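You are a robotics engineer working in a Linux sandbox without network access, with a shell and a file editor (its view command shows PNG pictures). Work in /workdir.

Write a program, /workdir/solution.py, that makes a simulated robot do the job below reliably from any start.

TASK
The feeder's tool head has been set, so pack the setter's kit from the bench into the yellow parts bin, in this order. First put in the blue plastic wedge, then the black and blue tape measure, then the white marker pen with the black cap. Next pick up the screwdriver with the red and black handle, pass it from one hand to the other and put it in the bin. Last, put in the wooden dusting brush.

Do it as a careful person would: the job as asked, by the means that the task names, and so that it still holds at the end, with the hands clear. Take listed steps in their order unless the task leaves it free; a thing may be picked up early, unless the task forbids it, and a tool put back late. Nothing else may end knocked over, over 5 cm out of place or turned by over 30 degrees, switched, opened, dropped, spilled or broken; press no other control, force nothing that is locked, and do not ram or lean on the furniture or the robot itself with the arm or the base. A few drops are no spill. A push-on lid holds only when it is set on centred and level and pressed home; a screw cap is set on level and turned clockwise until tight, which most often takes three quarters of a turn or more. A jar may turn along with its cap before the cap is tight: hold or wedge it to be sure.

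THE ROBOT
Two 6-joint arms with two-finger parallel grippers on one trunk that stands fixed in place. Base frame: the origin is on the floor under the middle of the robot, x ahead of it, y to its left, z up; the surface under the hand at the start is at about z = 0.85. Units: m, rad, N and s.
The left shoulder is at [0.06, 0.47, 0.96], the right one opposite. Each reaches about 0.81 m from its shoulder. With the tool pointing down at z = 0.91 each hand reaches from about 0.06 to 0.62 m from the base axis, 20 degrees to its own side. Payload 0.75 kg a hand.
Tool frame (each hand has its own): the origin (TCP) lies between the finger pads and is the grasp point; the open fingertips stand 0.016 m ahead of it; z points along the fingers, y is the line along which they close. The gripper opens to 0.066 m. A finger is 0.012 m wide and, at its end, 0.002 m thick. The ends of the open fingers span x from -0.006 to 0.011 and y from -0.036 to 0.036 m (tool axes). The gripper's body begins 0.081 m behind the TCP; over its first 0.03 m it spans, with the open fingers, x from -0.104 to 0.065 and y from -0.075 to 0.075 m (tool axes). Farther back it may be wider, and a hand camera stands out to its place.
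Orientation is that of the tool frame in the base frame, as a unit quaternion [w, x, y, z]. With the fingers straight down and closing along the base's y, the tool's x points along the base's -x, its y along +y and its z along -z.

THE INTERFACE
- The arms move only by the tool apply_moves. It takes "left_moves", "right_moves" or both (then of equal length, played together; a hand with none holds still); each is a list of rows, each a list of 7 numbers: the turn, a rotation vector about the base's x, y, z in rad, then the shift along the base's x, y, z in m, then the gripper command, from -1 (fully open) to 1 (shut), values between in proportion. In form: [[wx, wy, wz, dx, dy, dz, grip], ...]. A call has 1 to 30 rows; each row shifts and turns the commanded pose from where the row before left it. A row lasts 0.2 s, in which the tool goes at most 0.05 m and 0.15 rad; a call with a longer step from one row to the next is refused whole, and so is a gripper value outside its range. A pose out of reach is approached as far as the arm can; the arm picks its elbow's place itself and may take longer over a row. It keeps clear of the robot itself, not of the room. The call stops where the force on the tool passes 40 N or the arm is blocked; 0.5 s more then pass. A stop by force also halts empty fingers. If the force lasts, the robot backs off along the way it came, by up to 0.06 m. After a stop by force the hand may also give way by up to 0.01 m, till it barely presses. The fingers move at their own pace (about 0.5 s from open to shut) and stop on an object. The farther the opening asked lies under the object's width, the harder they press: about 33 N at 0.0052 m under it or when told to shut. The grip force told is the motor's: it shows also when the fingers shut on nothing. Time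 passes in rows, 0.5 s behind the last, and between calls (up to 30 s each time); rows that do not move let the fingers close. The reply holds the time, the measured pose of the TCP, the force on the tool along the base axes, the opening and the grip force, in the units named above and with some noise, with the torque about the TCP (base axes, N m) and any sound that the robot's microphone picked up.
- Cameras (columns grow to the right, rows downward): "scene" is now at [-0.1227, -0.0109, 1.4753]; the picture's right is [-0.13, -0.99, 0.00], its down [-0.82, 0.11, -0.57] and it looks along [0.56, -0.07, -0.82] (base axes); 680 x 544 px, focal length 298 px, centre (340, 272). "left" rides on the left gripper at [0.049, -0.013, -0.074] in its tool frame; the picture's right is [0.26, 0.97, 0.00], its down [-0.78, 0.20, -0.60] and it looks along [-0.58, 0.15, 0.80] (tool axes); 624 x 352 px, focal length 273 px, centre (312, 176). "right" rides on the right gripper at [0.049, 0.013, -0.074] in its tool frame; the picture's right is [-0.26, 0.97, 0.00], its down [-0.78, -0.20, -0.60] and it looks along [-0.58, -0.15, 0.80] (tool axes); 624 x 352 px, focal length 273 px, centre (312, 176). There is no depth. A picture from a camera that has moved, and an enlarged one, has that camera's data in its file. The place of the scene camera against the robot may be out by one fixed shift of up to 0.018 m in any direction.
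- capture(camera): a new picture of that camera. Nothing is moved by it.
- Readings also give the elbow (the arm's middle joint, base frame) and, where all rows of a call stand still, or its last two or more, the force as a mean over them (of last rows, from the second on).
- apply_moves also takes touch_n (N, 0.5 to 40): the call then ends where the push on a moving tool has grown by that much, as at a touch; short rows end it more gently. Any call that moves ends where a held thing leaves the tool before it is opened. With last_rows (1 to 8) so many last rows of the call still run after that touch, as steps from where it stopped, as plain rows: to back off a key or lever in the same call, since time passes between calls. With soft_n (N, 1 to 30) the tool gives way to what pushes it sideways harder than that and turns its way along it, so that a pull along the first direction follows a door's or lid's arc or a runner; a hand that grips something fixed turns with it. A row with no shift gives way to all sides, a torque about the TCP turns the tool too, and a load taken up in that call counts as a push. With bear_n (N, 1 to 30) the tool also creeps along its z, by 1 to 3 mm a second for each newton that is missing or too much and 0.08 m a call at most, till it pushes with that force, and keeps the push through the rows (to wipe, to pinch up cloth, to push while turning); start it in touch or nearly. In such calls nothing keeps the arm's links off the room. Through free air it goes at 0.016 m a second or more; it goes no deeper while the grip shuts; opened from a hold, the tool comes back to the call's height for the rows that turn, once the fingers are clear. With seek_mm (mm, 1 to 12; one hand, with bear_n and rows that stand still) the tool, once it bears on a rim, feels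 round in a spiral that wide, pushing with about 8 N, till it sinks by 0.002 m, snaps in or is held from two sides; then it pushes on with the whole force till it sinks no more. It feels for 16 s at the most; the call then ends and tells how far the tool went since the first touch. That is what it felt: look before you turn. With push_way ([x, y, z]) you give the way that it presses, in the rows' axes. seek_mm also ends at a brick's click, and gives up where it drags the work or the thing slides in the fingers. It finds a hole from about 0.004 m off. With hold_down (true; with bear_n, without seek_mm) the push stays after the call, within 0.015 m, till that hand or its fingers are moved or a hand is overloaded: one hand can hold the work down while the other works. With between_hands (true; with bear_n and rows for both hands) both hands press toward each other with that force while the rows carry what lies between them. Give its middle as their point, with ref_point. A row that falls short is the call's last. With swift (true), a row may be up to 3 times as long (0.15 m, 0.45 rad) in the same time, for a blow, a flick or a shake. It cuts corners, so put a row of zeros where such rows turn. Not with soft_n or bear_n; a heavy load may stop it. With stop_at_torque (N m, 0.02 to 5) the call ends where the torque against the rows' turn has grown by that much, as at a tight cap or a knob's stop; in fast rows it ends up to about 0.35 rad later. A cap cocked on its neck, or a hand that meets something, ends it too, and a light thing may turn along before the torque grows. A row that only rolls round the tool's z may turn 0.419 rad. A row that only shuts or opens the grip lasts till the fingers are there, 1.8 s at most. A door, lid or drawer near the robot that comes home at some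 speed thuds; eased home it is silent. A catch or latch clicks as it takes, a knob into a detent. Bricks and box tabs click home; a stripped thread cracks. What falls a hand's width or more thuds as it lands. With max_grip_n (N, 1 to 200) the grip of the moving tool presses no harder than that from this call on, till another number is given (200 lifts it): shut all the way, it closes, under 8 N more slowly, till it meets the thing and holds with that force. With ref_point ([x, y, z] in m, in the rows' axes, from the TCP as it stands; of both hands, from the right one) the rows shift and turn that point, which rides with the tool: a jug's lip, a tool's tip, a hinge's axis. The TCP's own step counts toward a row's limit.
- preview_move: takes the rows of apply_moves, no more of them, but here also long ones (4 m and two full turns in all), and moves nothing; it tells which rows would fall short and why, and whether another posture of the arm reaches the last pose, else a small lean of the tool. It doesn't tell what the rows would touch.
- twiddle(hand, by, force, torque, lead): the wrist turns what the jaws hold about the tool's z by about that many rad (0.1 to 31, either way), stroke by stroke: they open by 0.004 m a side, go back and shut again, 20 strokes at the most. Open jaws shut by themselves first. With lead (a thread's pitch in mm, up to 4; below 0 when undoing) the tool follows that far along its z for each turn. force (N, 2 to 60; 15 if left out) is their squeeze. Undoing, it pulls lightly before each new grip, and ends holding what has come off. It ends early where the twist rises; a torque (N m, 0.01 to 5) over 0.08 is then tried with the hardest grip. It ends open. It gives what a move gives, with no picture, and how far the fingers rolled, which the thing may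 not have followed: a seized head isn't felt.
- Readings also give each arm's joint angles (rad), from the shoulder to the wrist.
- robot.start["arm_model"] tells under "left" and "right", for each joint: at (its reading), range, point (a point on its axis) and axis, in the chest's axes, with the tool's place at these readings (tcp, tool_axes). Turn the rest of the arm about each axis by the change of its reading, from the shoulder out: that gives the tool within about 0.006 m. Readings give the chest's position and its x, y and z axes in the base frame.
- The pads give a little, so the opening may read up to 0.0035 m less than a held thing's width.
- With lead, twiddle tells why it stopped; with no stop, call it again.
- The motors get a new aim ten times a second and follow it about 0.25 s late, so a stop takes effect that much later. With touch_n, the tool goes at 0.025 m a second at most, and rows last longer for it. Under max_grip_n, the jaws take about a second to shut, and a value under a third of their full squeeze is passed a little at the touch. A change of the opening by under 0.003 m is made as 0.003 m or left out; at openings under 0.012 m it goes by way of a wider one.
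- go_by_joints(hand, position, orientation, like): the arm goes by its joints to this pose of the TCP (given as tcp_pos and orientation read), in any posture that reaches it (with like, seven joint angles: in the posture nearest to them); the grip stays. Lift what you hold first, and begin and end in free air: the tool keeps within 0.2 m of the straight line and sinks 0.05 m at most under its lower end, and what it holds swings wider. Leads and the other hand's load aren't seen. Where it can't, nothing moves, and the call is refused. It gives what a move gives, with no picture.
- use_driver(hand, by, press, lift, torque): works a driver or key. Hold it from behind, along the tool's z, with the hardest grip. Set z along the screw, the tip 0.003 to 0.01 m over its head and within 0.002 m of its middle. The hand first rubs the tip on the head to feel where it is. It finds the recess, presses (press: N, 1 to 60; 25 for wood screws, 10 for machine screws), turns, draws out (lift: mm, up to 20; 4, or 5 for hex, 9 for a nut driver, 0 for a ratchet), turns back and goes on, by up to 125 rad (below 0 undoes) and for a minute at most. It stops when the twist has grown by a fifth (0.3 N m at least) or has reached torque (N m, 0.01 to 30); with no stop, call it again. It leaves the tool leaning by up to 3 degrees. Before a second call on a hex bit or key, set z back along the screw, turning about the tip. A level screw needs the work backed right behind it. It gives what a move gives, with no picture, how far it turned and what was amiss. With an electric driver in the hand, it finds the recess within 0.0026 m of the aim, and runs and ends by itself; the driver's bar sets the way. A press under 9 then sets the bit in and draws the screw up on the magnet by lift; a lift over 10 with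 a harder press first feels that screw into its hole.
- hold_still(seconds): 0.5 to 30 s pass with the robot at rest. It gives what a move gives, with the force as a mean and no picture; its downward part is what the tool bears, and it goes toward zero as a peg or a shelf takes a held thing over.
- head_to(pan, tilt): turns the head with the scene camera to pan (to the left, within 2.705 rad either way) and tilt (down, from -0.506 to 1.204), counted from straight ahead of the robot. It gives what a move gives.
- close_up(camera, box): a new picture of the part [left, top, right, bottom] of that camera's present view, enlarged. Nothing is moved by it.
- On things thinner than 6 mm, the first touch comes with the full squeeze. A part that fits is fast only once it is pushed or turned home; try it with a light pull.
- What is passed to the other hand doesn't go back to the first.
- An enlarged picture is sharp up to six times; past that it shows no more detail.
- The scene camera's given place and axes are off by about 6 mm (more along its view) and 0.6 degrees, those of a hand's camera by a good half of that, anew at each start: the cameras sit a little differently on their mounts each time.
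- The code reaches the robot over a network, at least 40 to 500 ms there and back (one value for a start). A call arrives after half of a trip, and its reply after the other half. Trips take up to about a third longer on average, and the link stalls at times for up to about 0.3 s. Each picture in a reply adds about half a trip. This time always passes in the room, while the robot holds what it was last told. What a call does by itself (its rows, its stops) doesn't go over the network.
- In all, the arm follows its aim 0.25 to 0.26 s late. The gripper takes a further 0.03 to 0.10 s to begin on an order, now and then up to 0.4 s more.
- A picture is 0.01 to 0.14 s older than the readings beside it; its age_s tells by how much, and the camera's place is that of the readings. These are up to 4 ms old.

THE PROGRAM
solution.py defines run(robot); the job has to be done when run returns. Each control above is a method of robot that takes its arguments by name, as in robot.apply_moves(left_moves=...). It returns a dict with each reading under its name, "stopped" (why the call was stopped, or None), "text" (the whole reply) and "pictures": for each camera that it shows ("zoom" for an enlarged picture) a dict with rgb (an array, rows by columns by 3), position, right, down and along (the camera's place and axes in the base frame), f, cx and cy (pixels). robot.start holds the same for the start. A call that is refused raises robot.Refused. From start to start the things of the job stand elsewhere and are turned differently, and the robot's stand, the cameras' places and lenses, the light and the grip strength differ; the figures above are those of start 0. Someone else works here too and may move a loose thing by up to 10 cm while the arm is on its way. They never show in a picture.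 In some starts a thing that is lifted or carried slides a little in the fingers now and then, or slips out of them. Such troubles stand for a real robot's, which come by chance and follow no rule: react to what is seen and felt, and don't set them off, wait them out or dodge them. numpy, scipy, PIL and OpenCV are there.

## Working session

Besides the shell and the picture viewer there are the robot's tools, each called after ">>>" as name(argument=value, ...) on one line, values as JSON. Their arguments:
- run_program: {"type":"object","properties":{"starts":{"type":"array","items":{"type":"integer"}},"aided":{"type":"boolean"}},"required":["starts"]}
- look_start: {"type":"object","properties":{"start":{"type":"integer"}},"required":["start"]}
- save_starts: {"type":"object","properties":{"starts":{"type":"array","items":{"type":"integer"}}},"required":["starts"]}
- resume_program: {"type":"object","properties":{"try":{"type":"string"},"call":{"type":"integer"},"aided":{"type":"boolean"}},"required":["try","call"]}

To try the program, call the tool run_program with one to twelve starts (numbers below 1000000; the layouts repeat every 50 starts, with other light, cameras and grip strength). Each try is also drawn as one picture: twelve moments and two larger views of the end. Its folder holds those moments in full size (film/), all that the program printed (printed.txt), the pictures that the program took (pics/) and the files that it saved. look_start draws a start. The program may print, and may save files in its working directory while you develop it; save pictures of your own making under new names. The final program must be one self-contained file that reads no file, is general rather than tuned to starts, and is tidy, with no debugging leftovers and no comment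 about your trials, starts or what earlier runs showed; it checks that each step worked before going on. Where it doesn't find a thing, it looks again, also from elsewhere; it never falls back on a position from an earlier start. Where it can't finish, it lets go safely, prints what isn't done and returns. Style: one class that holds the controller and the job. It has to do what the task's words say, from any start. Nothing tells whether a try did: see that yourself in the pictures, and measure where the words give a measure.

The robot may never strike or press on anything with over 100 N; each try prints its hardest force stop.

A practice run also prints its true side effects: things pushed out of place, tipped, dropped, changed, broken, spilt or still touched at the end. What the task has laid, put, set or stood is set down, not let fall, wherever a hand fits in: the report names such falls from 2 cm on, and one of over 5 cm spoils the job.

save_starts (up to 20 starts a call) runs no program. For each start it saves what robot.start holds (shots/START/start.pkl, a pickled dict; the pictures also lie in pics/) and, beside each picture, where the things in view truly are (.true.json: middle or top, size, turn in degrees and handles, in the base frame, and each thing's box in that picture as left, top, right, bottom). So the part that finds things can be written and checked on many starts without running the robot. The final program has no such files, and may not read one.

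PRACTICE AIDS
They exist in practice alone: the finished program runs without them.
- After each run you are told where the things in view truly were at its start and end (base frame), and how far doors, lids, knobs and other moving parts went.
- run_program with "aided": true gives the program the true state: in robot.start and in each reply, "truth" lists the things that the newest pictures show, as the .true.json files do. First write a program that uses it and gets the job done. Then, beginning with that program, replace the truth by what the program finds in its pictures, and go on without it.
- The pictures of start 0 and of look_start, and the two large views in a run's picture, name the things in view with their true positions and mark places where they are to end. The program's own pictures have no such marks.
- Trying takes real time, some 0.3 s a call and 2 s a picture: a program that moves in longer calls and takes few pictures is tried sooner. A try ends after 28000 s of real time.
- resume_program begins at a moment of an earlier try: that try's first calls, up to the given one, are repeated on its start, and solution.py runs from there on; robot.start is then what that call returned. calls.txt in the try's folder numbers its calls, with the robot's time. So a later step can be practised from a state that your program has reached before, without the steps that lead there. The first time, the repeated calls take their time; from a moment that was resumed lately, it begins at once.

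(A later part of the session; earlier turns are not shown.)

```bash
cd /workdir; sed -n 900,1310p solution.py
```

```text
        self.whites = {"left": [], "right": [], "scene": []}
        self.scene = None                               # the scene camera's whole view

    # ------------------------------------------------------------ moving

    def reported(self, hand):
        w, x, y, z = self.readings[hand + "_orientation"]
        return pose(self.readings[hand + "_tcp_pos"], Rotation.from_quat([x, y, z, w]).as_rotvec())

    def joints(self, hand):
        return joints_for(hand, self.reported(hand)) + self.errors[SLOTS[hand]]

    def tool(self, hand):
        """Where the tool truly is."""
        return forward(hand, self.joints(hand))

    def gap(self, hand):
        return self.readings[hand + "_finger_gap"]

    def holding(self, hand):
        return self.held[hand] is not None and self.gap(hand) > 0.003

    def outer_points(self, hand):
        """The hand and what it carries, as points in the tool frame."""
        points, held = hand_cloud(self.gap(hand)), self.held[hand]
        return np.vstack([points, apply(held.hold, CLOUDS[held.name])]) if held else points

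    def send(self, hand, rows, **options):
        """Plays rows of turns and shifts. False if they were stopped or fell short."""
        grip = 1 - 2 * self.gaps[hand] / FULL_GAP
        moves = [[float(value) for value in (*row, grip)] for row in rows]
        self.readings = self.robot.apply_moves(**{hand + "_moves": moves}, **options)
        self.unsure |= {arm for arm in OTHER if np.linalg.norm(self.readings[arm + "_force"]) > STRAINED}
        if self.readings["stopped"] is None and "out of reach" not in self.readings["text"]:
            return True
        self.commands[hand], self.unsure = joints_for(hand, self.reported(hand)), set(OTHER)
        self.reset_command(hand)
        return False

    def open_to(self, hand, gap, force=200):
        """Sets the fingers' opening, and waits till they have come to rest; 0 grips, with this force at most."""
        self.gaps[hand] = min(gap, FULL_GAP)
        for _ in range(4):
            before = self.gap(hand)
            self.send(hand, np.zeros((3, 6)), max_grip_n=force)
            if min(abs(self.gap(hand) - before), abs(self.gap(hand) - self.gaps[hand])) < 0.002:
                break

    def reset_command(self, hand):
        """Makes the pose that the arm is told to hold a known one: the pose that it is in."""
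        for _ in range(3):
            joints = joints_for(hand, self.reported(hand))
            try:
                self.readings = self.robot.go_by_joints(hand=hand, position=self.readings[hand + "_tcp_pos"],
                                                        orientation=self.readings[hand + "_orientation"],
                                                        like=self.readings[hand + "_joint angles"])
            except self.robot.Refused:
                return
            self.commands[hand] = joints
            if self.readings["stopped"] is None:
                self.unsure.discard(hand)
                return

    def follow(self, hand, path):
        """Moves through these true poses, each joint's command leading it by what it lags. False if it was stopped."""
        joints = np.vstack([self.joints(hand), joints_for(hand, np.asarray(path))]) - self.errors[SLOTS[hand]]
        ways = np.clip(np.diff(joints, axis=0) / 0.003, -1, 1)
        commands = np.vstack([self.commands[hand], joints + lead(hand, joints, np.vstack([ways[0], ways]))])
        poses = paced(hand, commands)
        self.commands[hand] = commands[-1]
        for first in range(0, len(poses) - 1, 30):
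            part = poses[first:first + 31]
            rows = np.hstack([turn_between(part[:-1], part[1:]), np.diff(part[:, :3, 3], axis=0)])
            if not self.send(hand, rows):
                return False
        if self.tool(hand)[2, 3] < path[-1][2, 3] - 0.013:
            self.reset_command(hand)
        return True

    def pressing(self, hand):
        """Whether the tool stays further above its command than friction could hold it."""
        return (self.reported(hand) - forward(hand, self.commands[hand]))[2, 3] > 0.006

    def settle(self, hand, goal, tolerance=0.002):
        """Works off what the soft joints leave of a move."""
        aim = goal
        for _ in range(3):
            if distance(self.tool(hand), goal) < tolerance or self.pressing(hand):
                break
            aim = shifted(aim, np.clip(0.6 * (goal - self.tool(hand))[:3, 3], -0.003, 0.003))
            self.follow(hand, [within_reach(hand, aim, FULL_REACH)])

    def feel_to(self, hand, goal):
        """Goes straight to a pose in short stages. False if the tool is held back on the way."""
        stages = line(hand, self.tool(hand), goal, 0.005)
        for stage in np.vstack([stages[-4::-3][::-1], stages[-3:]]):
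            moved = self.follow(hand, [stage])
            miss = (self.tool(hand) - stage)[:3, 3]
            if not moved or self.pressing(hand) or miss[2] > 0.008 or np.linalg.norm(miss) > 0.02:
                return False
        return True

    def ease_to(self, hand, goal):
        """Goes to a pose near or on something, without leaning on it. Returns what is left of the way."""
        if self.feel_to(hand, goal):
            self.settle(hand, goal)
        if self.pressing(hand) or distance(self.tool(hand), goal) > 0.004:
            self.follow(hand, [self.lifted(hand, 0.003)])
        return distance(self.tool(hand), goal)

    def lifted(self, hand, angle):
        """The tool's pose with the arm raised at the shoulder alone, which takes it off whatever it rests on."""
        return forward(hand, self.joints(hand) - [0, angle, 0, 0, 0, 0])

    def aloft(self, hand, T):
        """T raised till the hand and its load would pass over the bin."""
        for _ in range(3):
            lack = np.maximum(SAFE_HEIGHT - apply(T, self.outer_points(hand))[..., 2].min(-1), 0)
            T = within_reach(hand, shifted(T, np.multiply.outer(lack, UP)))
        return T

    def rise(self, hand):
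        self.follow(hand, [self.lifted(hand, 0.025)])
        self.follow(hand, line(hand, self.tool(hand), self.aloft(hand, self.tool(hand)), 0.015))

    def draw_back(self, hand, by):
        self.follow(hand, line(hand, self.tool(hand), backed(self.tool(hand), by), 0.01))

    def travel(self, hand, goal, clearance=0.03):
        """Goes to a pose in free air, over whatever stands in the way. False if the load was lost or it is stuck."""
        heights = relief(self.poses.items(), 0.7 * clearance)
        if hand in self.unsure:
            self.reset_command(hand)
        for _ in range(3):
            now = self.tool(hand)
            path = forward(hand, np.linspace(self.joints(hand), joints_for(hand, goal), 24))
            if headroom(heights, path, self.outer_points(hand)).min() < clearance:
                first, last = self.aloft(hand, now), self.aloft(hand, goal)
                across = forward(hand, np.linspace(joints_for(hand, first), joints_for(hand, last), 24))
                path = np.vstack([line(hand, now, first, 0.015), self.aloft(hand, across),
                                  line(hand, last, goal, 0.015)])
            arrived = self.follow(hand, path)
            if self.held[hand] and not self.holding(hand):
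                return False
            if arrived:
                return True
            self.rise(hand)
        return False

    def park(self, hand):
        """Takes a hand out of the way; with a load it stays well over the bench."""
        goal = PARKED[hand]
        if self.held[hand]:
            goal = self.aloft(hand, shifted(goal, [self.bench_edge() + 0.16 - goal[0, 3], 0, -0.1]))
        if distance(self.tool(hand), goal) > 0.04:
            self.travel(hand, goal)

    # ------------------------------------------------------------ seeing

    def camera(self, view, errors):
        """Where a view was truly taken from, given these errors."""
        own = errors[..., SLOTS[view.source]]
        if view.source == "scene":
            return view.given @ pose(own[..., :3], own[..., 3:])
        return forward(view.source, view.joints + own) @ self.mounts[view.source]

    def hand_view(self, hand):
        view = make_view(self.robot.capture(camera=hand)["pictures"][hand], self.whites[hand])
        view.source, view.joints = hand, joints_for(hand, view.camera @ inverse(self.given_mounts[hand]))
        if self.mount_match[hand] < 0.95 and self.gap(hand) > FULL_GAP - 0.002:
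            self.measure_mount(view)
        view.camera = self.mounts[hand]
        for _, points in finger_shape(self.gap(hand), whole=True):
            paint(view.blind, project(view, points))
        view.blind = cv2.dilate(view.blind, np.ones((9, 9), np.uint8))
        self.covariance[SLOTS[hand], SLOTS[hand]] += np.diag(JOINT_DRIFT ** 2)
        return view

    def measure_mount(self, view):
        """Finds how a hand's camera sits, from the open fingers in its picture."""
        hand = view.source
        view.camera, view.hidden = self.given_mounts[hand], np.ones_like(view.blind)
        view.hidden[:-72, 70:-70] = 0
        seen = fit(view, finger_shape(self.gap(hand)), np.eye(4), [0.002, 0.002, 0.004] + [0.003] * 3,
                   (24, 14, 8, 5, 4), frame=view.camera)
        if seen.matched > self.mount_match[hand]:
            self.mounts[hand], self.mount_match[hand] = inverse(seen.pose) @ view.camera, seen.matched

    def scene_view(self, points=None):
        """The scene camera's picture, enlarged to show these points if any are given."""
        if points is None:
            picture = self.robot.capture(camera="scene")["pictures"]["scene"]
        else:
            pixels, size = project(self.scene, points), np.array(self.scene.blind.shape[::-1])
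            half = size / 2 * np.clip((np.ptp(pixels, axis=0) / size).max(), 0.25, 1)
            middle = np.clip((pixels.min(0) + pixels.max(0)) / 2, half, size - half)
            box = [int(edge) for edge in (*(middle - half), *(middle + half))]
            picture = self.robot.close_up(camera="scene", box=box)["pictures"]["zoom"]
        view = make_view(picture, self.whites["scene"])
        view.source, view.given = "scene", view.camera
        view.camera = self.camera(view, self.errors)
        for hand in OTHER:
            for points in arm_solids(hand, self.joints(hand), self.gap(hand)):
                paint(view.blind, project(view, points))
        view.blind &= cv2.dilate((view.colours["dark"] > 0.1).astype(np.uint8), np.ones((7, 7), np.uint8))
        return view

    def bench_edge(self):
        """The x of the bench top's near edge: a little beyond where its pale front begins to show."""
        self.scene.camera = self.camera(self.scene, self.errors)
        xs, ys = np.arange(0.06, 0.52, 0.004), np.arange(-0.5, 0.5, 0.01)
        cells = np.dstack([*np.meshgrid(xs, ys), np.full((len(ys), len(xs)), BENCH)])
        pale = sample(self.scene.colours["white"], project(self.scene, cells)).mean(0)
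        return xs[10 + np.correlate(pale, np.repeat([-1, 1], 10)).argmax()] + 0.018

    def aim(self, view, name):
        """Readies a view for a look at one thing: whatever else is known in it counts as hidden."""
        view.camera, view.hidden = self.camera(view, self.errors), view.blind.copy()
        others = list(self.poses.items())
        others += [(held.name, self.tool(hand) @ held.hold) for hand, held in self.held.items() if held]
        carried = [held.name for held in self.held.values() if held]
        for other, T in others:
            in_front = name != "bin" and name not in carried or other in carried
            if other != name and in_front:
                middle = corners(SHAPES[other]).mean(0)
                paint(view.hidden, project(view, apply(T, middle + (corners(SHAPES[other]) - middle) * 1.06)))

    def apparent(self, view, name, guess, change):
        """How a thing would appear moved from the guess (shift and turn), were the estimate changed like this."""
        own = change[..., SLOTS[name]]
        P = pivot(shifted(self.poses[name], own * [1, 1, 0]), own * UP)
        seen = view.camera @ inverse(self.camera(view, self.errors + change[..., :18])) @ P
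        return np.hstack([(seen - guess)[..., :3, 3], turn_between(guess, seen)])

    def fuse(self, view, name, seen):
        """Improves the whole estimate by a sighting, unless the two contradict each other."""
        noise = (16 if view.source == "scene" else 4) * seen.covariance + np.diag(SIGHT_DOUBT ** 2)
        change = np.zeros(len(self.covariance))
        steps = np.vstack([change, 1e-4 * np.eye(len(change))])
        for _ in range(2):
            values = self.apparent(view, name, seen.guess, change + steps)
            jacobian = (values[1:] - values[0]).T / 1e-4
            miss = seen.reading - values[0] + jacobian @ change
            doubt = jacobian @ self.covariance @ jacobian.T + noise
            gain = self.covariance @ jacobian.T @ np.linalg.inv(doubt)
            change = gain @ miss
        if miss @ np.linalg.solve(doubt, miss) > 30:
            return False
        self.covariance = self.covariance - gain @ doubt @ gain.T
        self.errors = self.errors + change[:18]
        for other, P in self.poses.items():
            self.poses[other] = pivot(shifted(P, change[SLOTS[other]] * [1, 1, 0]), change[SLOTS[other]] * UP)
        return True

    def forget_place(self, name):
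        """Makes a thing's place as uncertain as before it was first seen."""
        self.covariance[SLOTS[name], :] = self.covariance[:, SLOTS[name]] = 0
        self.covariance[SLOTS[name], SLOTS[name]] = np.diag(PLACE_DOUBT ** 2)

    def accept(self, view, name, seen):
        """Takes a sighting in; if it isn't where the thing was thought to be, the thing has been moved."""
        if name in self.poses and self.fuse(view, name, seen):
            return True
        before = dict(self.poses), self.covariance.copy()
        self.poses[name] = seen.guess
        self.forget_place(name)
        if self.fuse(view, name, seen):
            return True
        self.poses, self.covariance = before
        return False

    def spread(self, view):
        """How far a thing may appear shifted and turned from where it is looked for."""
        own = np.diag(self.covariance)[SLOTS[view.source]]
        lean = 0.02 + np.sqrt(own[3:].mean())
        return np.array([0.012, 0.012, 0.2 * lean, lean, lean, 0.12])

    def confirm(self, view, name):
        """Looks for a thing just where it is thought to be."""
        self.aim(view, name)
        seen = sight(view, name, self.poses[name], self.spread(view))
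        if seen.quality < 0.65 or seen.shown < 0.25:
            return False
        return self.accept(view, name, seen) if seen.shown > 0.55 else self.fuse(view, name, seen)

    def discover(self, view, name, places):
        """Looks for a thing around these places, lying in any way. The plain wedge has look-alikes to be wary of."""
        self.aim(view, name)
        rests, least = resting_poses(name), 0.78 if name == "wedge" else 0.58
        seen = search(view, name, rests[:1], places, self.spread(view))
        if len(rests) > 1 and (seen is None or seen.quality < max(least, 0.7)):
            seen = search(view, name, rests, places, self.spread(view))
        if seen is None or seen.shown < 0.55 or seen.quality < (0.9 if self.doubted(name, seen.pose) else least):
            return False
        return self.accept(view, name, seen)

    def doubted(self, name, P):
        return any(other == name and distance(P, place) < 0.025 for other, place in self.ruled_out)

    def locate(self, name, *views):
        """Looks for a thing where it was, and then as far around as someone may have moved it."""
        around = self.poses[name][:2, 3] + TILE / 2 * np.array([(-1, -1), (-1, 1), (1, -1), (1, 1)])
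        return (any([self.confirm(view, name) for view in views])
                or any(self.discover(view, name, around) for view in views))

    def take_stock(self, view, *apart_from):
        """Uses whichever known things a view shows to improve the estimate."""
        for name in list(self.poses):
            if name not in apart_from:
                self.confirm(view, name)

    def survey(self, *names):
        """Looks over both halves of the bench with the arms out of the way. True if these things are found."""
        for hand in OTHER:
            self.park(hand)
        for sides in ((-0.08, 0.62), (-0.62, 0.08)):
            view = self.scene_view(block((0.25, 0.75), sides, [BENCH]))
            places = BENCH_TILES[np.abs(BENCH_TILES[:, 1] - np.mean(sides)) < 0.42]
            for name in list(self.poses):
                if sides[0] < self.poses[name][1, 3] < sides[1]:
                    self.locate(name, view)
            for name in names:
                if name not in self.poses:
                    self.discover(view, name, places)
        return all(name in self.poses for name in names)

    def lookouts(self, hand, spot):
        """Poses from which a hand's camera looks down on a spot of the bench, well apart and the best first."""
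        toward = np.arctan2(*(SHOULDER[hand][:2] - spot)[::-1])
        lean, yaw = (grid.ravel() for grid in np.meshgrid(np.arange(0, 0.9, 0.04), np.arange(-np.pi, np.pi, 0.2)))
        rays = pose([*spot, BENCH]) @ about(2, toward) @ about(1, lean) @ about(2, yaw) @ DOWN @ pose(-0.34 * UP)
        poses = rays @ inverse(self.mounts[hand] @ about(0, 0.22))
        costs = strain(hand, poses) + 0.02 * lean + 0.02 * np.maximum(0.3 - joint_room(hand, poses), 0)
        costs += np.maximum(SAFE_HEIGHT - apply(poses, hand_cloud(FULL_GAP))[..., 2].min(-1), 0)
        while costs.min() < 0.03:
            best = costs.argmin()
            costs[np.cos(yaw - yaw[best]) > 0.6] = np.inf
            yield poses[best]

    def find(self, name):
        """Looks for a thing everywhere: with the scene camera, then from above with the hands' cameras."""
        self.survey(name)
        spots = np.array([(x, y) for y in (0.12, -0.12, 0.36, -0.36, 0.58, -0.58) for x in (0.6, 0.36)])
        if "bin" in self.poses:
            spots = spots[np.argsort(np.linalg.norm(spots - self.poses["bin"][:2, 3] - [0.12, 0], axis=1))]
        for spot in spots:
            if name in self.poses:
                return
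            hand = "left" if spot[1] > 0 else "right"
            self.park(OTHER[hand])
            for T in itertools.islice(self.lookouts(hand, spot), 1):
                self.travel(hand, T)
                view = self.hand_view(hand)
                self.take_stock(view)
                self.discover(view, name, BENCH_TILES[np.linalg.norm(BENCH_TILES - spot, axis=1) < 0.3])
        if name not in self.poses:
            raise RuntimeError(f"the {KIT.get(name, name)} is nowhere to be seen within reach")

    def recheck(self, hand, name):
        """Looks from above for a thing that a close look has missed; if it isn't there, it has to be found anew."""
        before = self.poses[name]
        for T in itertools.islice(self.lookouts(hand, before[:2, 3]), 3):
            self.travel(hand, T)
            if self.locate(name, self.hand_view(hand)):
                if distance(self.poses[name], before) < 0.015:
                    self.vouched.add(name)
                return
        self.ruled_out.append((name, self.poses.pop(name)))

    def bin_close_up(self):
        """The scene camera's picture of the bin and of where it may have been moved to."""
        return self.scene_view(self.poses["bin"][:3, 3] + block((-0.17, 0.17), (-0.2, 0.2), [0]))

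    def view_bin(self, hand, count):
        """Views of the bin from above with an empty hand, which also tell that arm's errors."""
        self.park(OTHER[hand])
        self.open_to(hand, FULL_GAP)
        views = []
        for T in itertools.islice(self.lookouts(hand, self.poses["bin"][:2, 3]), count):
            self.travel(hand, T)
            views.append(self.hand_view(hand))
            if self.locate("bin", views[-1]):
                self.practised.add(hand)
            self.take_stock(views[-1], "bin")
        return views

    def bin_floor(self, names):
        """The height map of the bin's floor with these of its contents, without the walls."""
        return relief([(name, self.poses["bin"] @ self.packed[name]) for name in names], 0.002, BIN_FLOOR)

    def inspect(self, hand, name):
        """Looks into the bin from above and from the head, and notes how things lie. False if this one isn't seen."""
        views = self.view_bin(hand, 2)
        self.park(hand)
        views.append(self.bin_close_up())
        self.locate("bin", views[-1])
        B = self.poses["bin"]
        for view in views:
            view.camera = self.camera(view, self.errors)
            prepare(view, B, distance(view.camera, shifted(B, -0.05 * UP)))
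            view.hidden = view.blind | ~view.on_bin | (silhouette(view, B, BIN_MOUTH) == 0)
        contents, evidence = {name: np.eye(4), **self.packed}, {}
        for each in [*contents, name]:
            contents[each], evidence[each] = lay(views, B, each, contents, self.rng)
        seen = {each: T for each, T in contents.items() if evidence[each] > (0.8 if each == name else 0.3)}
        self.packed.update(seen)
        return name in seen

    def check_hold(self, hand):
        """Tells whether a hand still has its load, and measures how that now sits between the fingers."""
        if not self.holding(hand):
```

```bash
cd /workdir; sed -n 1310,1717p solution.py
```

```text
        if not self.holding(hand):
            return False
        held, view = self.held[hand], self.hand_view(hand)
        view.hidden, held.view = view.blind, view

        def outlined(guess):
            seen = fit(view, SHAPES[held.name], guess, HOLD_DOUBT, (30, 20, 14, 9, 7, 6), np.eye(4))
            return seen.pose, judge(view, held.name, seen).quality * (held.name != "marker")

        hold, quality = outlined(held.gripped)
        if quality < 0.75:
            B = inverse(self.tool(hand)) @ self.poses["bin"]
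            prepare(view, B, 0.08)
            contents = [(name, B @ T) for name, T in self.packed.items()]
            slid, better = seat(view, held.name, held.hold, contents, self.rng)
            refined, new_quality = outlined(slid)
            if new_quality > max(quality + 0.12, 0.5):
                hold = held.gripped = refined
            elif quality < 0.5:
                hold = slid if better > 0.08 or held.name == "marker" else held.hold
        held.hold = hold
        return True

    # ------------------------------------------------------------ planning

    def pit(self, name, width, margin=0.006):
        """What the planning of a placing needs to know of the bin and its contents."""
        B = self.poses["bin"]
        contents = [(other, B @ T) for other, T in [*self.packed.items(), *self.felt, *self.reserved]]
        return Record(pose=B, heights=np.maximum(relief([("bin", B)], margin), relief(contents, 0.002)),
                      inside=BIN_INSIDE - 0.005, gap=width + 0.008, play=0.001 + 8 * (margin - 0.006),
                      lowest=min(rest[2, 3] for rest in resting_poses(name)) + BIN_FLOOR - BENCH,
                      aside={"wedge": 0.03, "tape": 0.25}.get(name, 0), lengthwise=0.005 * (name == "wedge"))

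    def plan_hold(self, hand, name, spans):
        """The hold, within one of these spans, with which a hand would best set a thing down in the bin."""
        pit = self.pit(name, width_between_fingers(name, fresh_hold(name, np.mean(spans), 0, 0)))

        def cost(along, pitch, flip, *place):
            hold = fresh_hold(name, along, pitch, flip)
            return placing(hand, name, hold, pit, *place)[1] + hold_cost(name, along, pitch)

        plans = [minimise(cost, [span, (-0.7, 0.7), (-1, 1)] + PLACE_RANGES, self.rng) for span in spans]
        best, total = min(plans, key=lambda plan: plan[1])
        hold = fresh_hold(name, *best[:3])
        T, _, fall = placing(hand, name, hold, pit, *best[3:, None])
        return Record(hand=hand, cost=total, hold=hold, fall=fall[0], let_go=T[0] @ hold)

    def reserve_room(self, name):
        """Keeps room in the bin: the tape measure stays off the screwdriver's lane, the wedge off the tape's spot."""
        self.reserved = []
        if name in ("wedge", "tape"):
            taker = "right" if self.poses.get("screwdriver", PARKED["right"])[1, 3] > 0 else "left"
            self.reserve("screwdriver", self.plan_hold(taker, "screwdriver", HANDLE_ENDS))
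        if name == "wedge":
            plans = [self.plan_hold(hand, "tape", [HOLDS["tape"].span]) for hand in OTHER]
            self.reserve("tape", min(plans, key=lambda plan: plan.cost + 0.005 * (plan.hand == taker)))

    def reserve(self, name, plan):
        self.reserved = [(name, inverse(self.poses["bin"]) @ settled(name, plan.let_go, self.bin_floor([])))]

    def plan_grasp(self, hand, name, margin):
        """The grasp that suits the thing's place on the bench and its way from there into the bin."""
        P, span, onward = self.poses[name], HOLDS[name].span, 0.0
        to_pass = name == "screwdriver" and hand != self.taker
        if to_pass:
            taking = self.plan_hold(OTHER[hand], name, HANDLE_ENDS)
            end = HANDLE_ENDS[0][0] if pinched(taking.hold) > np.mean(span) else HANDLE_ENDS[1][1]
            span, onward = (end - 0.001, end + 0.001), taking.cost
        width = width_between_fingers(name, grasp_poses(name, P, np.mean(span)[None], *np.zeros((3, 1)))[1][0])
        others = relief([(other, T) for other, T in self.poses.items() if other != name], margin)
        bench = Record(gap=width + 3.5 * margin, heights=np.maximum(others, relief([(name, P)], margin / 2)))
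        bench.cluttered, pit = np.maximum(bench.heights, CLUTTER), self.pit(name, width)

        def cost(along, pitch, roll, flip, *place):
            G, hold = grasp_poses(name, P, along, pitch, roll, flip)
            total = grasp_cost(hand, bench, G, roll) + hold_cost(name, along, pitch)
            return total + placing(hand, name, hold, pit, *place)[1] if place else total

        ranges = [span, (-0.8, 0.8), (-0.7, 0.7) if margin < 0.008 else (-0.45, 0.45), (-1, 1)]
        best, total = minimise(cost, ranges if to_pass else ranges + PLACE_RANGES, self.rng)
        if total > 0.12:
            best = minimise(cost, ranges, self.rng)[0]
        G, hold = (poses[0] for poses in grasp_poses(name, P, *best[:4, None]))
        return Record(hand=hand, cost=total + onward, on_thing=inverse(P) @ G, hold=hold, gap=bench.gap,
                      width=width_between_fingers(name, hold), possible=grasp_cost(hand, bench, G, 0) < 0.06,
                      planned_for={key: self.poses[key] for key in (name, "bin")})

    def plan_placing(self, hand, margin, near=None):
        """The tool's pose for setting its load down in the bin; near is an earlier plan to stay close to."""
        held = self.held[hand]
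        pit = self.pit(held.name, self.gap(hand) + 0.002, margin)
        ranges, rounds = PLACE_RANGES, 60
        if near:
            ranges, rounds = near.best[:, None] + np.outer([0.012, 0.012, 0.15, 0.2, 0.15], [-1, 1]), 25
        best, cost = minimise(lambda *place: placing(hand, held.name, held.hold, pit, *place)[1], ranges, self.rng,
                              rounds=rounds)
        goal, _, fall = placing(hand, held.name, held.hold, pit, *best[:, None])
        return Record(best=best, cost=cost, goal=goal[0], fall=fall[0], pit=pit)

    def plan_setting_down(self, hand, taker):
        """The tool's pose for laying its load on a bare part of the bench where the taker can pick it up."""
        held = self.held[hand]
        cells, views = np.dstack([CELLS, np.full(GRID_SIZE, BENCH)]), (self.scene, self.scene_view())
        bare = np.max([sample(view.colours["white"], project(view, cells)) for view in views], 0)
        bare = cv2.medianBlur((bare > 0.5).astype(np.uint8), 5)
        heights = np.maximum(widened(np.where(bare, BENCH, BENCH + 0.02).astype(np.float32), 0.015),
                             relief(self.poses.items(), 0.025))
        bench = Record(pose=pose([self.bench_edge() + 0.155, 0, 0]), inside=np.array([0.125, 0.52]), heights=heights,
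                       cluttered=np.maximum(heights, CLUTTER), gap=FULL_GAP, play=0.001,
                       lowest=resting_poses(held.name)[0][2, 3], aside=0, lengthwise=0)

        def cost(pitch, flip, x, y, yaw, slope, roll):
            spot = bench.pose @ pose(np.stack([x, y, 0 * x + BENCH + 0.012], -1)) @ about(2, yaw)
            G = spot @ gripping(np.zeros(3), pitch, flip)
            total = placing(hand, held.name, held.hold, bench, x, y, yaw, slope, roll)[1]
            total += 0.3 * grasp_cost(taker, bench, G, 0) + 0.01 * pitch ** 2 + 0.02 * roll ** 2
            return total + 0.1 * np.maximum(-0.035 - x, 0) + 0.005 * np.abs(y)

        ranges = [(-0.6, 0.6), (-1, 1), (-0.095, 0.1), (-0.45, 0.45), (-3.3, 3.3), (-0.3, 0.3), (-0.3, 0.3)]
        best, total = minimise(cost, ranges, self.rng)
        return Record(hand=hand, goal=placing(hand, held.name, held.hold, bench, *best[2:, None])[0][0], cost=total)

    def plan_pass(self, giver):
        """Where the hands meet: the giver's pose, and the taker's pose on the screwdriver."""
        taker, hold = OTHER[giver], self.held[giver].hold
        gripped, here = pinched(hold), self.tool(giver)[:3, 3]
        spans = [(low, high) for low, high in ((-0.08, gripped - 0.038), (gripped + 0.038, -0.01)) if low < high]
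        onward = self.plan_hold(taker, "screwdriver", spans)
        new_hold, rolls = onward.hold, np.radians(np.arange(0, 361, 10))
        room = room_between_hands(hold, new_hold, rolls)
        heights, nearest = np.maximum(relief(self.poses.items(), 0.03), CLUTTER), max(self.bench_edge() + 0.1, 0.36)
        open_hand = cloud(HAND_BODY + finger_shape(FULL_GAP), 120)
        sweep = np.vstack([open_hand - back * UP for back in (0, 0.04, 0.08, 0.12)])

        def meeting(x, y, z, yaw, slope, roll, between):
            S = pose(np.stack([x, y, z], -1)) @ about(2, yaw) @ about(1, slope) @ pose([0.05, 0, 0]) @ about(0, roll)
            return {giver: S @ inverse(hold), taker: S @ about(0, between) @ inverse(new_hold)}

        def cost(x, y, z, yaw, slope, roll, between):
            poses = meeting(x, y, z, yaw, slope, roll, between)
            total = 3 * np.maximum(0.018 - np.interp(between, rolls, room), 0) + 0.02 * slope ** 2
            total += 0.1 * (z - BENCH) + 0.25 * np.maximum(nearest - x, 0)
            total += 3 * np.maximum(0.04 - headroom(heights, poses[giver] @ hold, CLOUDS["screwdriver"]), 0)
            for hand, T in poses.items():
                total += strain(hand, T) + strain(hand, backed(T, 0.12))
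                total += 0.02 * np.maximum(0.3 - joint_room(hand, T), 0)
                total += 3 * np.maximum(0.035 - headroom(heights, T, sweep), 0)
                total += 0.1 * np.maximum(0.4 + T[..., 1, 2] * np.sign(SHOULDER[hand][1]), 0)
                total += 0.3 * np.maximum(0.35 + T[..., 2, 2], 0)
            way = here + np.multiply.outer([0.4, 0.6, 0.8, 1, 1, 1], np.stack([x, y, z], -1) - here)
            over_bin = (BIN_INSIDE + 0.05 - np.abs(apply(inverse(self.poses["bin"]), way)[..., :2])).min(-1)
            return total + 0.06 * np.maximum(over_bin, 0).sum(0)

        ranges = [(0.28, 0.58), (-0.35, 0.35), (0.92, 1.15), (-3.2, 3.2), (-0.5, 0.5), (-3.2, 3.2), (0, 2 * np.pi)]
        poses = meeting(*minimise(cost, ranges, self.rng)[0])
        return Record(giver=poses[giver], on_thing=inverse(poses[giver] @ hold) @ poses[taker], onward=onward)

    def choose_grasp(self, name, margin):
        """The best grasp of either hand, or None."""
        spans = {hand: np.linalg.norm(self.poses[name][:3, 3] - SHOULDER[hand]) for hand in OTHER}
        plans = []
        for hand in sorted(OTHER, key=lambda hand: (name == "screwdriver" and hand != self.taker, spans[hand])):
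            if spans[hand] < 0.78 and not any(plan.cost < EASY_FALL for plan in plans):
                plans += [plan for plan in [self.plan_grasp(hand, name, margin)] if plan.possible]
                if plans and name == "screwdriver" and self.taker:
                    break
        return min(plans, key=lambda plan: plan.cost, default=None)

    # ------------------------------------------------------------ handling

    def take_up(self, hand, name, hold):
        """Notes a hand's load: how it was gripped, and how it was last seen to sit."""
        self.held[hand] = Record(name=name, gripped=hold, hold=hold)

    def approach(self, name, plan):
        """Comes down over a thing with two looks at it. False if it or the bin isn't where the plan needs it."""
        hand = plan.hand
        top = apply(self.poses[name], CLOUDS[name])[:, 2].max()
        for aside, height in ((0.03, 0.1), (0.005, 0.04)):
            G = self.poses[name] @ plan.on_thing
            T, ahead = G, np.array([-aside, 0, top + height - G[2, 3]])
            for _ in range(3):
                T = within_reach(hand, shifted(T, G[:3, 3] - apply(T, [ahead])[0]))
            room = headroom(relief(self.poses.items(), 0.012), T, hand_cloud(FULL_GAP))
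            self.travel(hand, within_reach(hand, shifted(T, max(0.015 - room, 0) * UP)), clearance=height / 4)
            if height > 0.05:
                self.locate("bin", self.bin_close_up())
            view = self.hand_view(hand)
            self.take_stock(view, name)
            if not self.locate(name, view) and name not in self.vouched:
                self.recheck(hand, name)
                return False
            if any(distance(self.poses[key], P) > 0.02 or angle_between(self.poses[key], P) > 0.2
                   for key, P in plan.planned_for.items()):
                return False
        return True

    def pick(self, name):
        """Picks a thing up from the bench. Returns the hand that has it, or None."""
        if name not in self.poses:
            self.find(name)
        plan = self.choose_grasp(name, 0.008) or self.choose_grasp(name, 0.004)
        if plan is None:
            if self.doubted(name, self.poses[name]):
                raise RuntimeError(f"neither hand can get at the {KIT[name]}")
            self.ruled_out.append((name, self.poses.pop(name)))
            return None
        hand = plan.hand
        self.park(OTHER[hand])
        if hand not in self.practised:
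            self.view_bin(hand, 3)
        self.open_to(hand, FULL_GAP)
        if not self.approach(name, plan):
            return None
        G = self.poses[name] @ plan.on_thing
        self.open_to(hand, plan.gap)
        self.follow(hand, [within_reach(hand, shifted(G, (self.tool(hand) - G)[2, 3] * UP), FULL_REACH)])
        if self.ease_to(hand, G) < 0.008:
            missed = (inverse(G) @ self.tool(hand))[:3, 3] * [1, 0, 1]
            self.open_to(hand, 0)
            if abs(self.gap(hand) - plan.width) < 0.009:
                self.take_up(hand, name, shifted(plan.hold, -missed))
                del self.poses[name]
                self.follow(hand, line(hand, self.tool(hand), within_reach(hand, shifted(G, 0.06 * UP)), 0.015))
                return hand if self.check_hold(hand) else None
            self.open_to(hand, plan.gap)
        self.rise(hand)
        self.survey()
        return None

    def set_down(self, plan):
        """Lays a hand's load on the bench."""
        hand, goal, held = plan.hand, plan.goal, self.held[plan.hand]
        if self.travel(hand, within_reach(hand, shifted(goal, 0.05 * UP))) and self.check_hold(hand):
            lowest = apply(goal, self.outer_points(hand))[:, 2].min()
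            self.ease_to(hand, within_reach(hand, shifted(goal, (BENCH + 0.001 - lowest) * UP), FULL_REACH))
            if self.holding(hand):
                self.poses[held.name] = settled(held.name, self.let_go(hand, self.gap(hand) + 0.02), relief([], 0))
                self.forget_place(held.name)

    def regrasp(self, hand, cost):
        """Lays a load down again if it would go into the bin clearly better with a fresh hold. True if it did."""
        name = self.held[hand].name
        if self.regrasps[name] == 0:
            return False
        hands = [hand] if name == "screwdriver" else OTHER
        best = min((self.plan_hold(taker, name, [HOLDS[name].span]) for taker in hands), key=lambda plan: plan.cost)
        if best.cost > cost - 0.008:
            return False
        self.regrasps[name] -= 1
        plan = self.plan_setting_down(hand, OTHER[hand] if name == "screwdriver" and not self.taker else best.hand)
        if plan.cost > 0.04:
            return False
        self.set_down(plan)
        return True

    def pass_on(self, giver):
        """Passes the screwdriver to the other hand. Returns that hand, or None if it was lost or laid down again."""
        taker, held = OTHER[giver], self.held[giver]
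        self.park(taker)
        if taker not in self.practised:
            self.view_bin(taker, 3)
            self.park(taker)
        self.open_to(taker, FULL_GAP)
        for _ in range(4):
            plan, planned_hold, B = self.plan_pass(giver), held.hold, self.poses["bin"]
            if plan.onward.fall > 0.06 and self.regrasp(giver, plan.onward.cost) or not self.travel(giver, plan.giver):
                return None
            self.settle(giver, plan.giver, 0.005)
            self.locate("bin", self.bin_close_up())
            if not self.check_hold(giver):
                return None
            if (distance(held.hold, planned_hold) > 0.012 or angle_between(held.hold, planned_hold) > 0.2
                    or distance(self.poses["bin"], B) > 0.02):
                continue
            if self.reach_for_offer(taker, plan.on_thing):
                self.take_up(taker, held.name, inverse(plan.on_thing))
                self.held[giver], self.taker = None, taker
                self.open_to(giver, FULL_GAP)
                self.draw_back(giver, 0.12)
                self.park(giver)
                return taker if self.check_hold(taker) else None
            self.open_to(taker, FULL_GAP)
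            self.draw_back(taker, 0.1)
            self.park(taker)
            if not self.holding(giver):
                return None
        self.set_down(self.plan_setting_down(giver, giver))
        return None

    def reach_for_offer(self, taker, on_thing):
        """Grips what the other hand holds out, after a close look at it. True if the fingers have it."""
        giver = OTHER[taker]
        held = self.held[giver]
        offered = self.tool(giver) @ held.hold
        self.travel(taker, backed(offered @ on_thing, 0.12))
        self.follow(taker, [backed(offered @ on_thing, 0.05)])
        self.settle(taker, backed(offered @ on_thing, 0.05))
        view = self.hand_view(taker)
        view.camera, view.hidden = self.camera(view, self.errors), view.blind
        for _, points in finger_shape(self.gap(giver), whole=True):
            paint(view.hidden, project(view, apply(self.tool(giver), before_lens(view, self.tool(giver), points))))
        seen = sight(view, held.name, offered, [0.005, 0.005, 0.005, 0.03, 0.03, 0.03])
        goal = (seen.pose if seen.quality > 0.4 else offered) @ on_thing
        self.settle(taker, backed(goal, 0.04))
        if not self.holding(giver) or self.ease_to(taker, goal) > 0.008:
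            return False
        self.open_to(taker, 0)
        return 0.02 < self.gap(taker) < 0.04

    def put_in(self, hand):
        """Sets a hand's load down in the bin. False if the load was lost, or laid on the bench for a better hold."""
        held, self.felt = self.held[hand], []
        for attempt in range(7):
            margin = 0.006 + 0.0005 * attempt
            plan = self.plan_placing(hand, margin)
            if (plan.fall > EASY_FALL or plan.cost > 0.08) and self.regrasp(hand, plan.cost):
                return False
            if plan.cost > 0.15:
                break
            if not self.travel(hand, self.aloft(hand, plan.goal)) or not self.check_hold(hand):
                return False
            if not self.locate("bin", self.bin_close_up(), held.view):
                self.park(hand)
                if not self.locate("bin", self.bin_close_up()):
                    self.survey()
                continue
            final = self.plan_placing(hand, margin, near=plan)
            over = self.aloft(hand, final.goal)
            if final.cost > plan.cost + 0.012 or distance(over, self.tool(hand)) > 0.05:
                continue
            self.follow(hand, [over])
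            self.settle(hand, over)
            if not self.feel_to(hand, final.goal):
                self.follow(hand, [within_reach(hand, shifted(self.tool(hand), -0.002 * UP), FULL_REACH)])
            short = distance(self.tool(hand), final.goal)
            if not self.check_hold(hand):
                return False
            self.locate("bin", self.bin_close_up())
            P, in_bin = self.tool(hand) @ held.hold, inverse(self.poses["bin"])
            within = np.all(np.abs(apply(in_bin @ P, CLOUDS[held.name])[:, :2]) < BIN_INSIDE + 0.012)
            allowed = max(SAFE_FALL, final.fall + 0.01 if short < 0.008 else 0) + 0.01 * max(attempt - 2, 0)
            if within and P[2, 3] - final.pit.lowest < allowed:
                floor = self.bin_floor(self.packed)
                self.packed[held.name] = in_bin @ settled(held.name, self.let_go(hand, final.pit.gap), floor)
                return True
            if within and short > 0.016:
                self.felt.append((held.name, in_bin @ shifted(P, -np.ptp(CLOUDS[held.name][:, 2]) * UP)))
            self.rise(hand)
            if not self.check_hold(hand):
                return False
        self.set_down(self.plan_setting_down(hand, hand))
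        return False

    def let_go(self, hand, gap):
        """Loosens the grip so that the load settles, opens just so far and draws away. Returns the load's last pose."""
        P = self.tool(hand) @ self.held[hand].hold
        self.open_to(hand, 0, force=3)
        self.open_to(hand, gap, force=3)
        self.held[hand] = None
        self.draw_back(hand, 0.03)
        self.rise(hand)
        return P

    def pack(self, name):
        """Gets one thing into the bin, starting over from wherever it is after a step that failed."""
        self.reserve_room(name)
        for _ in range(12):
            hand = next((hand for hand in OTHER if self.held[hand]), None) or self.pick(name)
            if hand and name == "screwdriver" and hand != self.taker:
                hand = self.pass_on(hand)
            if hand and self.put_in(hand):
                if self.inspect(hand, name) or not self.survey(name):
                    return
                del self.packed[name]
            for hand in OTHER:
                if self.held[hand] and not self.holding(hand):
                    self.held[hand] = None
                    self.open_to(hand, FULL_GAP)
                    if not self.survey(name) and self.inspect(hand, name):
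                        early = " before it was passed" if name == "screwdriver" and not self.taker else ""
                        print(f"The {KIT[name]} slipped out of the fingers into the bin{early}.")
                        return
        raise RuntimeError(f"the {KIT[name]} doesn't get into the bin")

    def run(self):
        try:
            for hand in OTHER:
                self.park(hand)
            self.readings = self.robot.head_to(pan=0.0, tilt=0.85)
            self.scene = self.scene_view()
            if not self.discover(self.scene, "bin", BENCH_TILES):
                self.find("bin")
            self.survey("wedge", "brush", "screwdriver", "marker", "tape")
            for name in KIT:
                self.pack(name)
        except Exception as trouble:
            print(f"Stopped: {trouble}. Not packed:", ", ".join(KIT[name] for name in KIT if name not in self.packed))
            for hand in 3 * list(OTHER):
                if self.holding(hand):
                    self.set_down(self.plan_setting_down(hand, hand))
        for hand in OTHER:
            self.park(hand)


def run(robot):
    KitPacker(robot).run()
```

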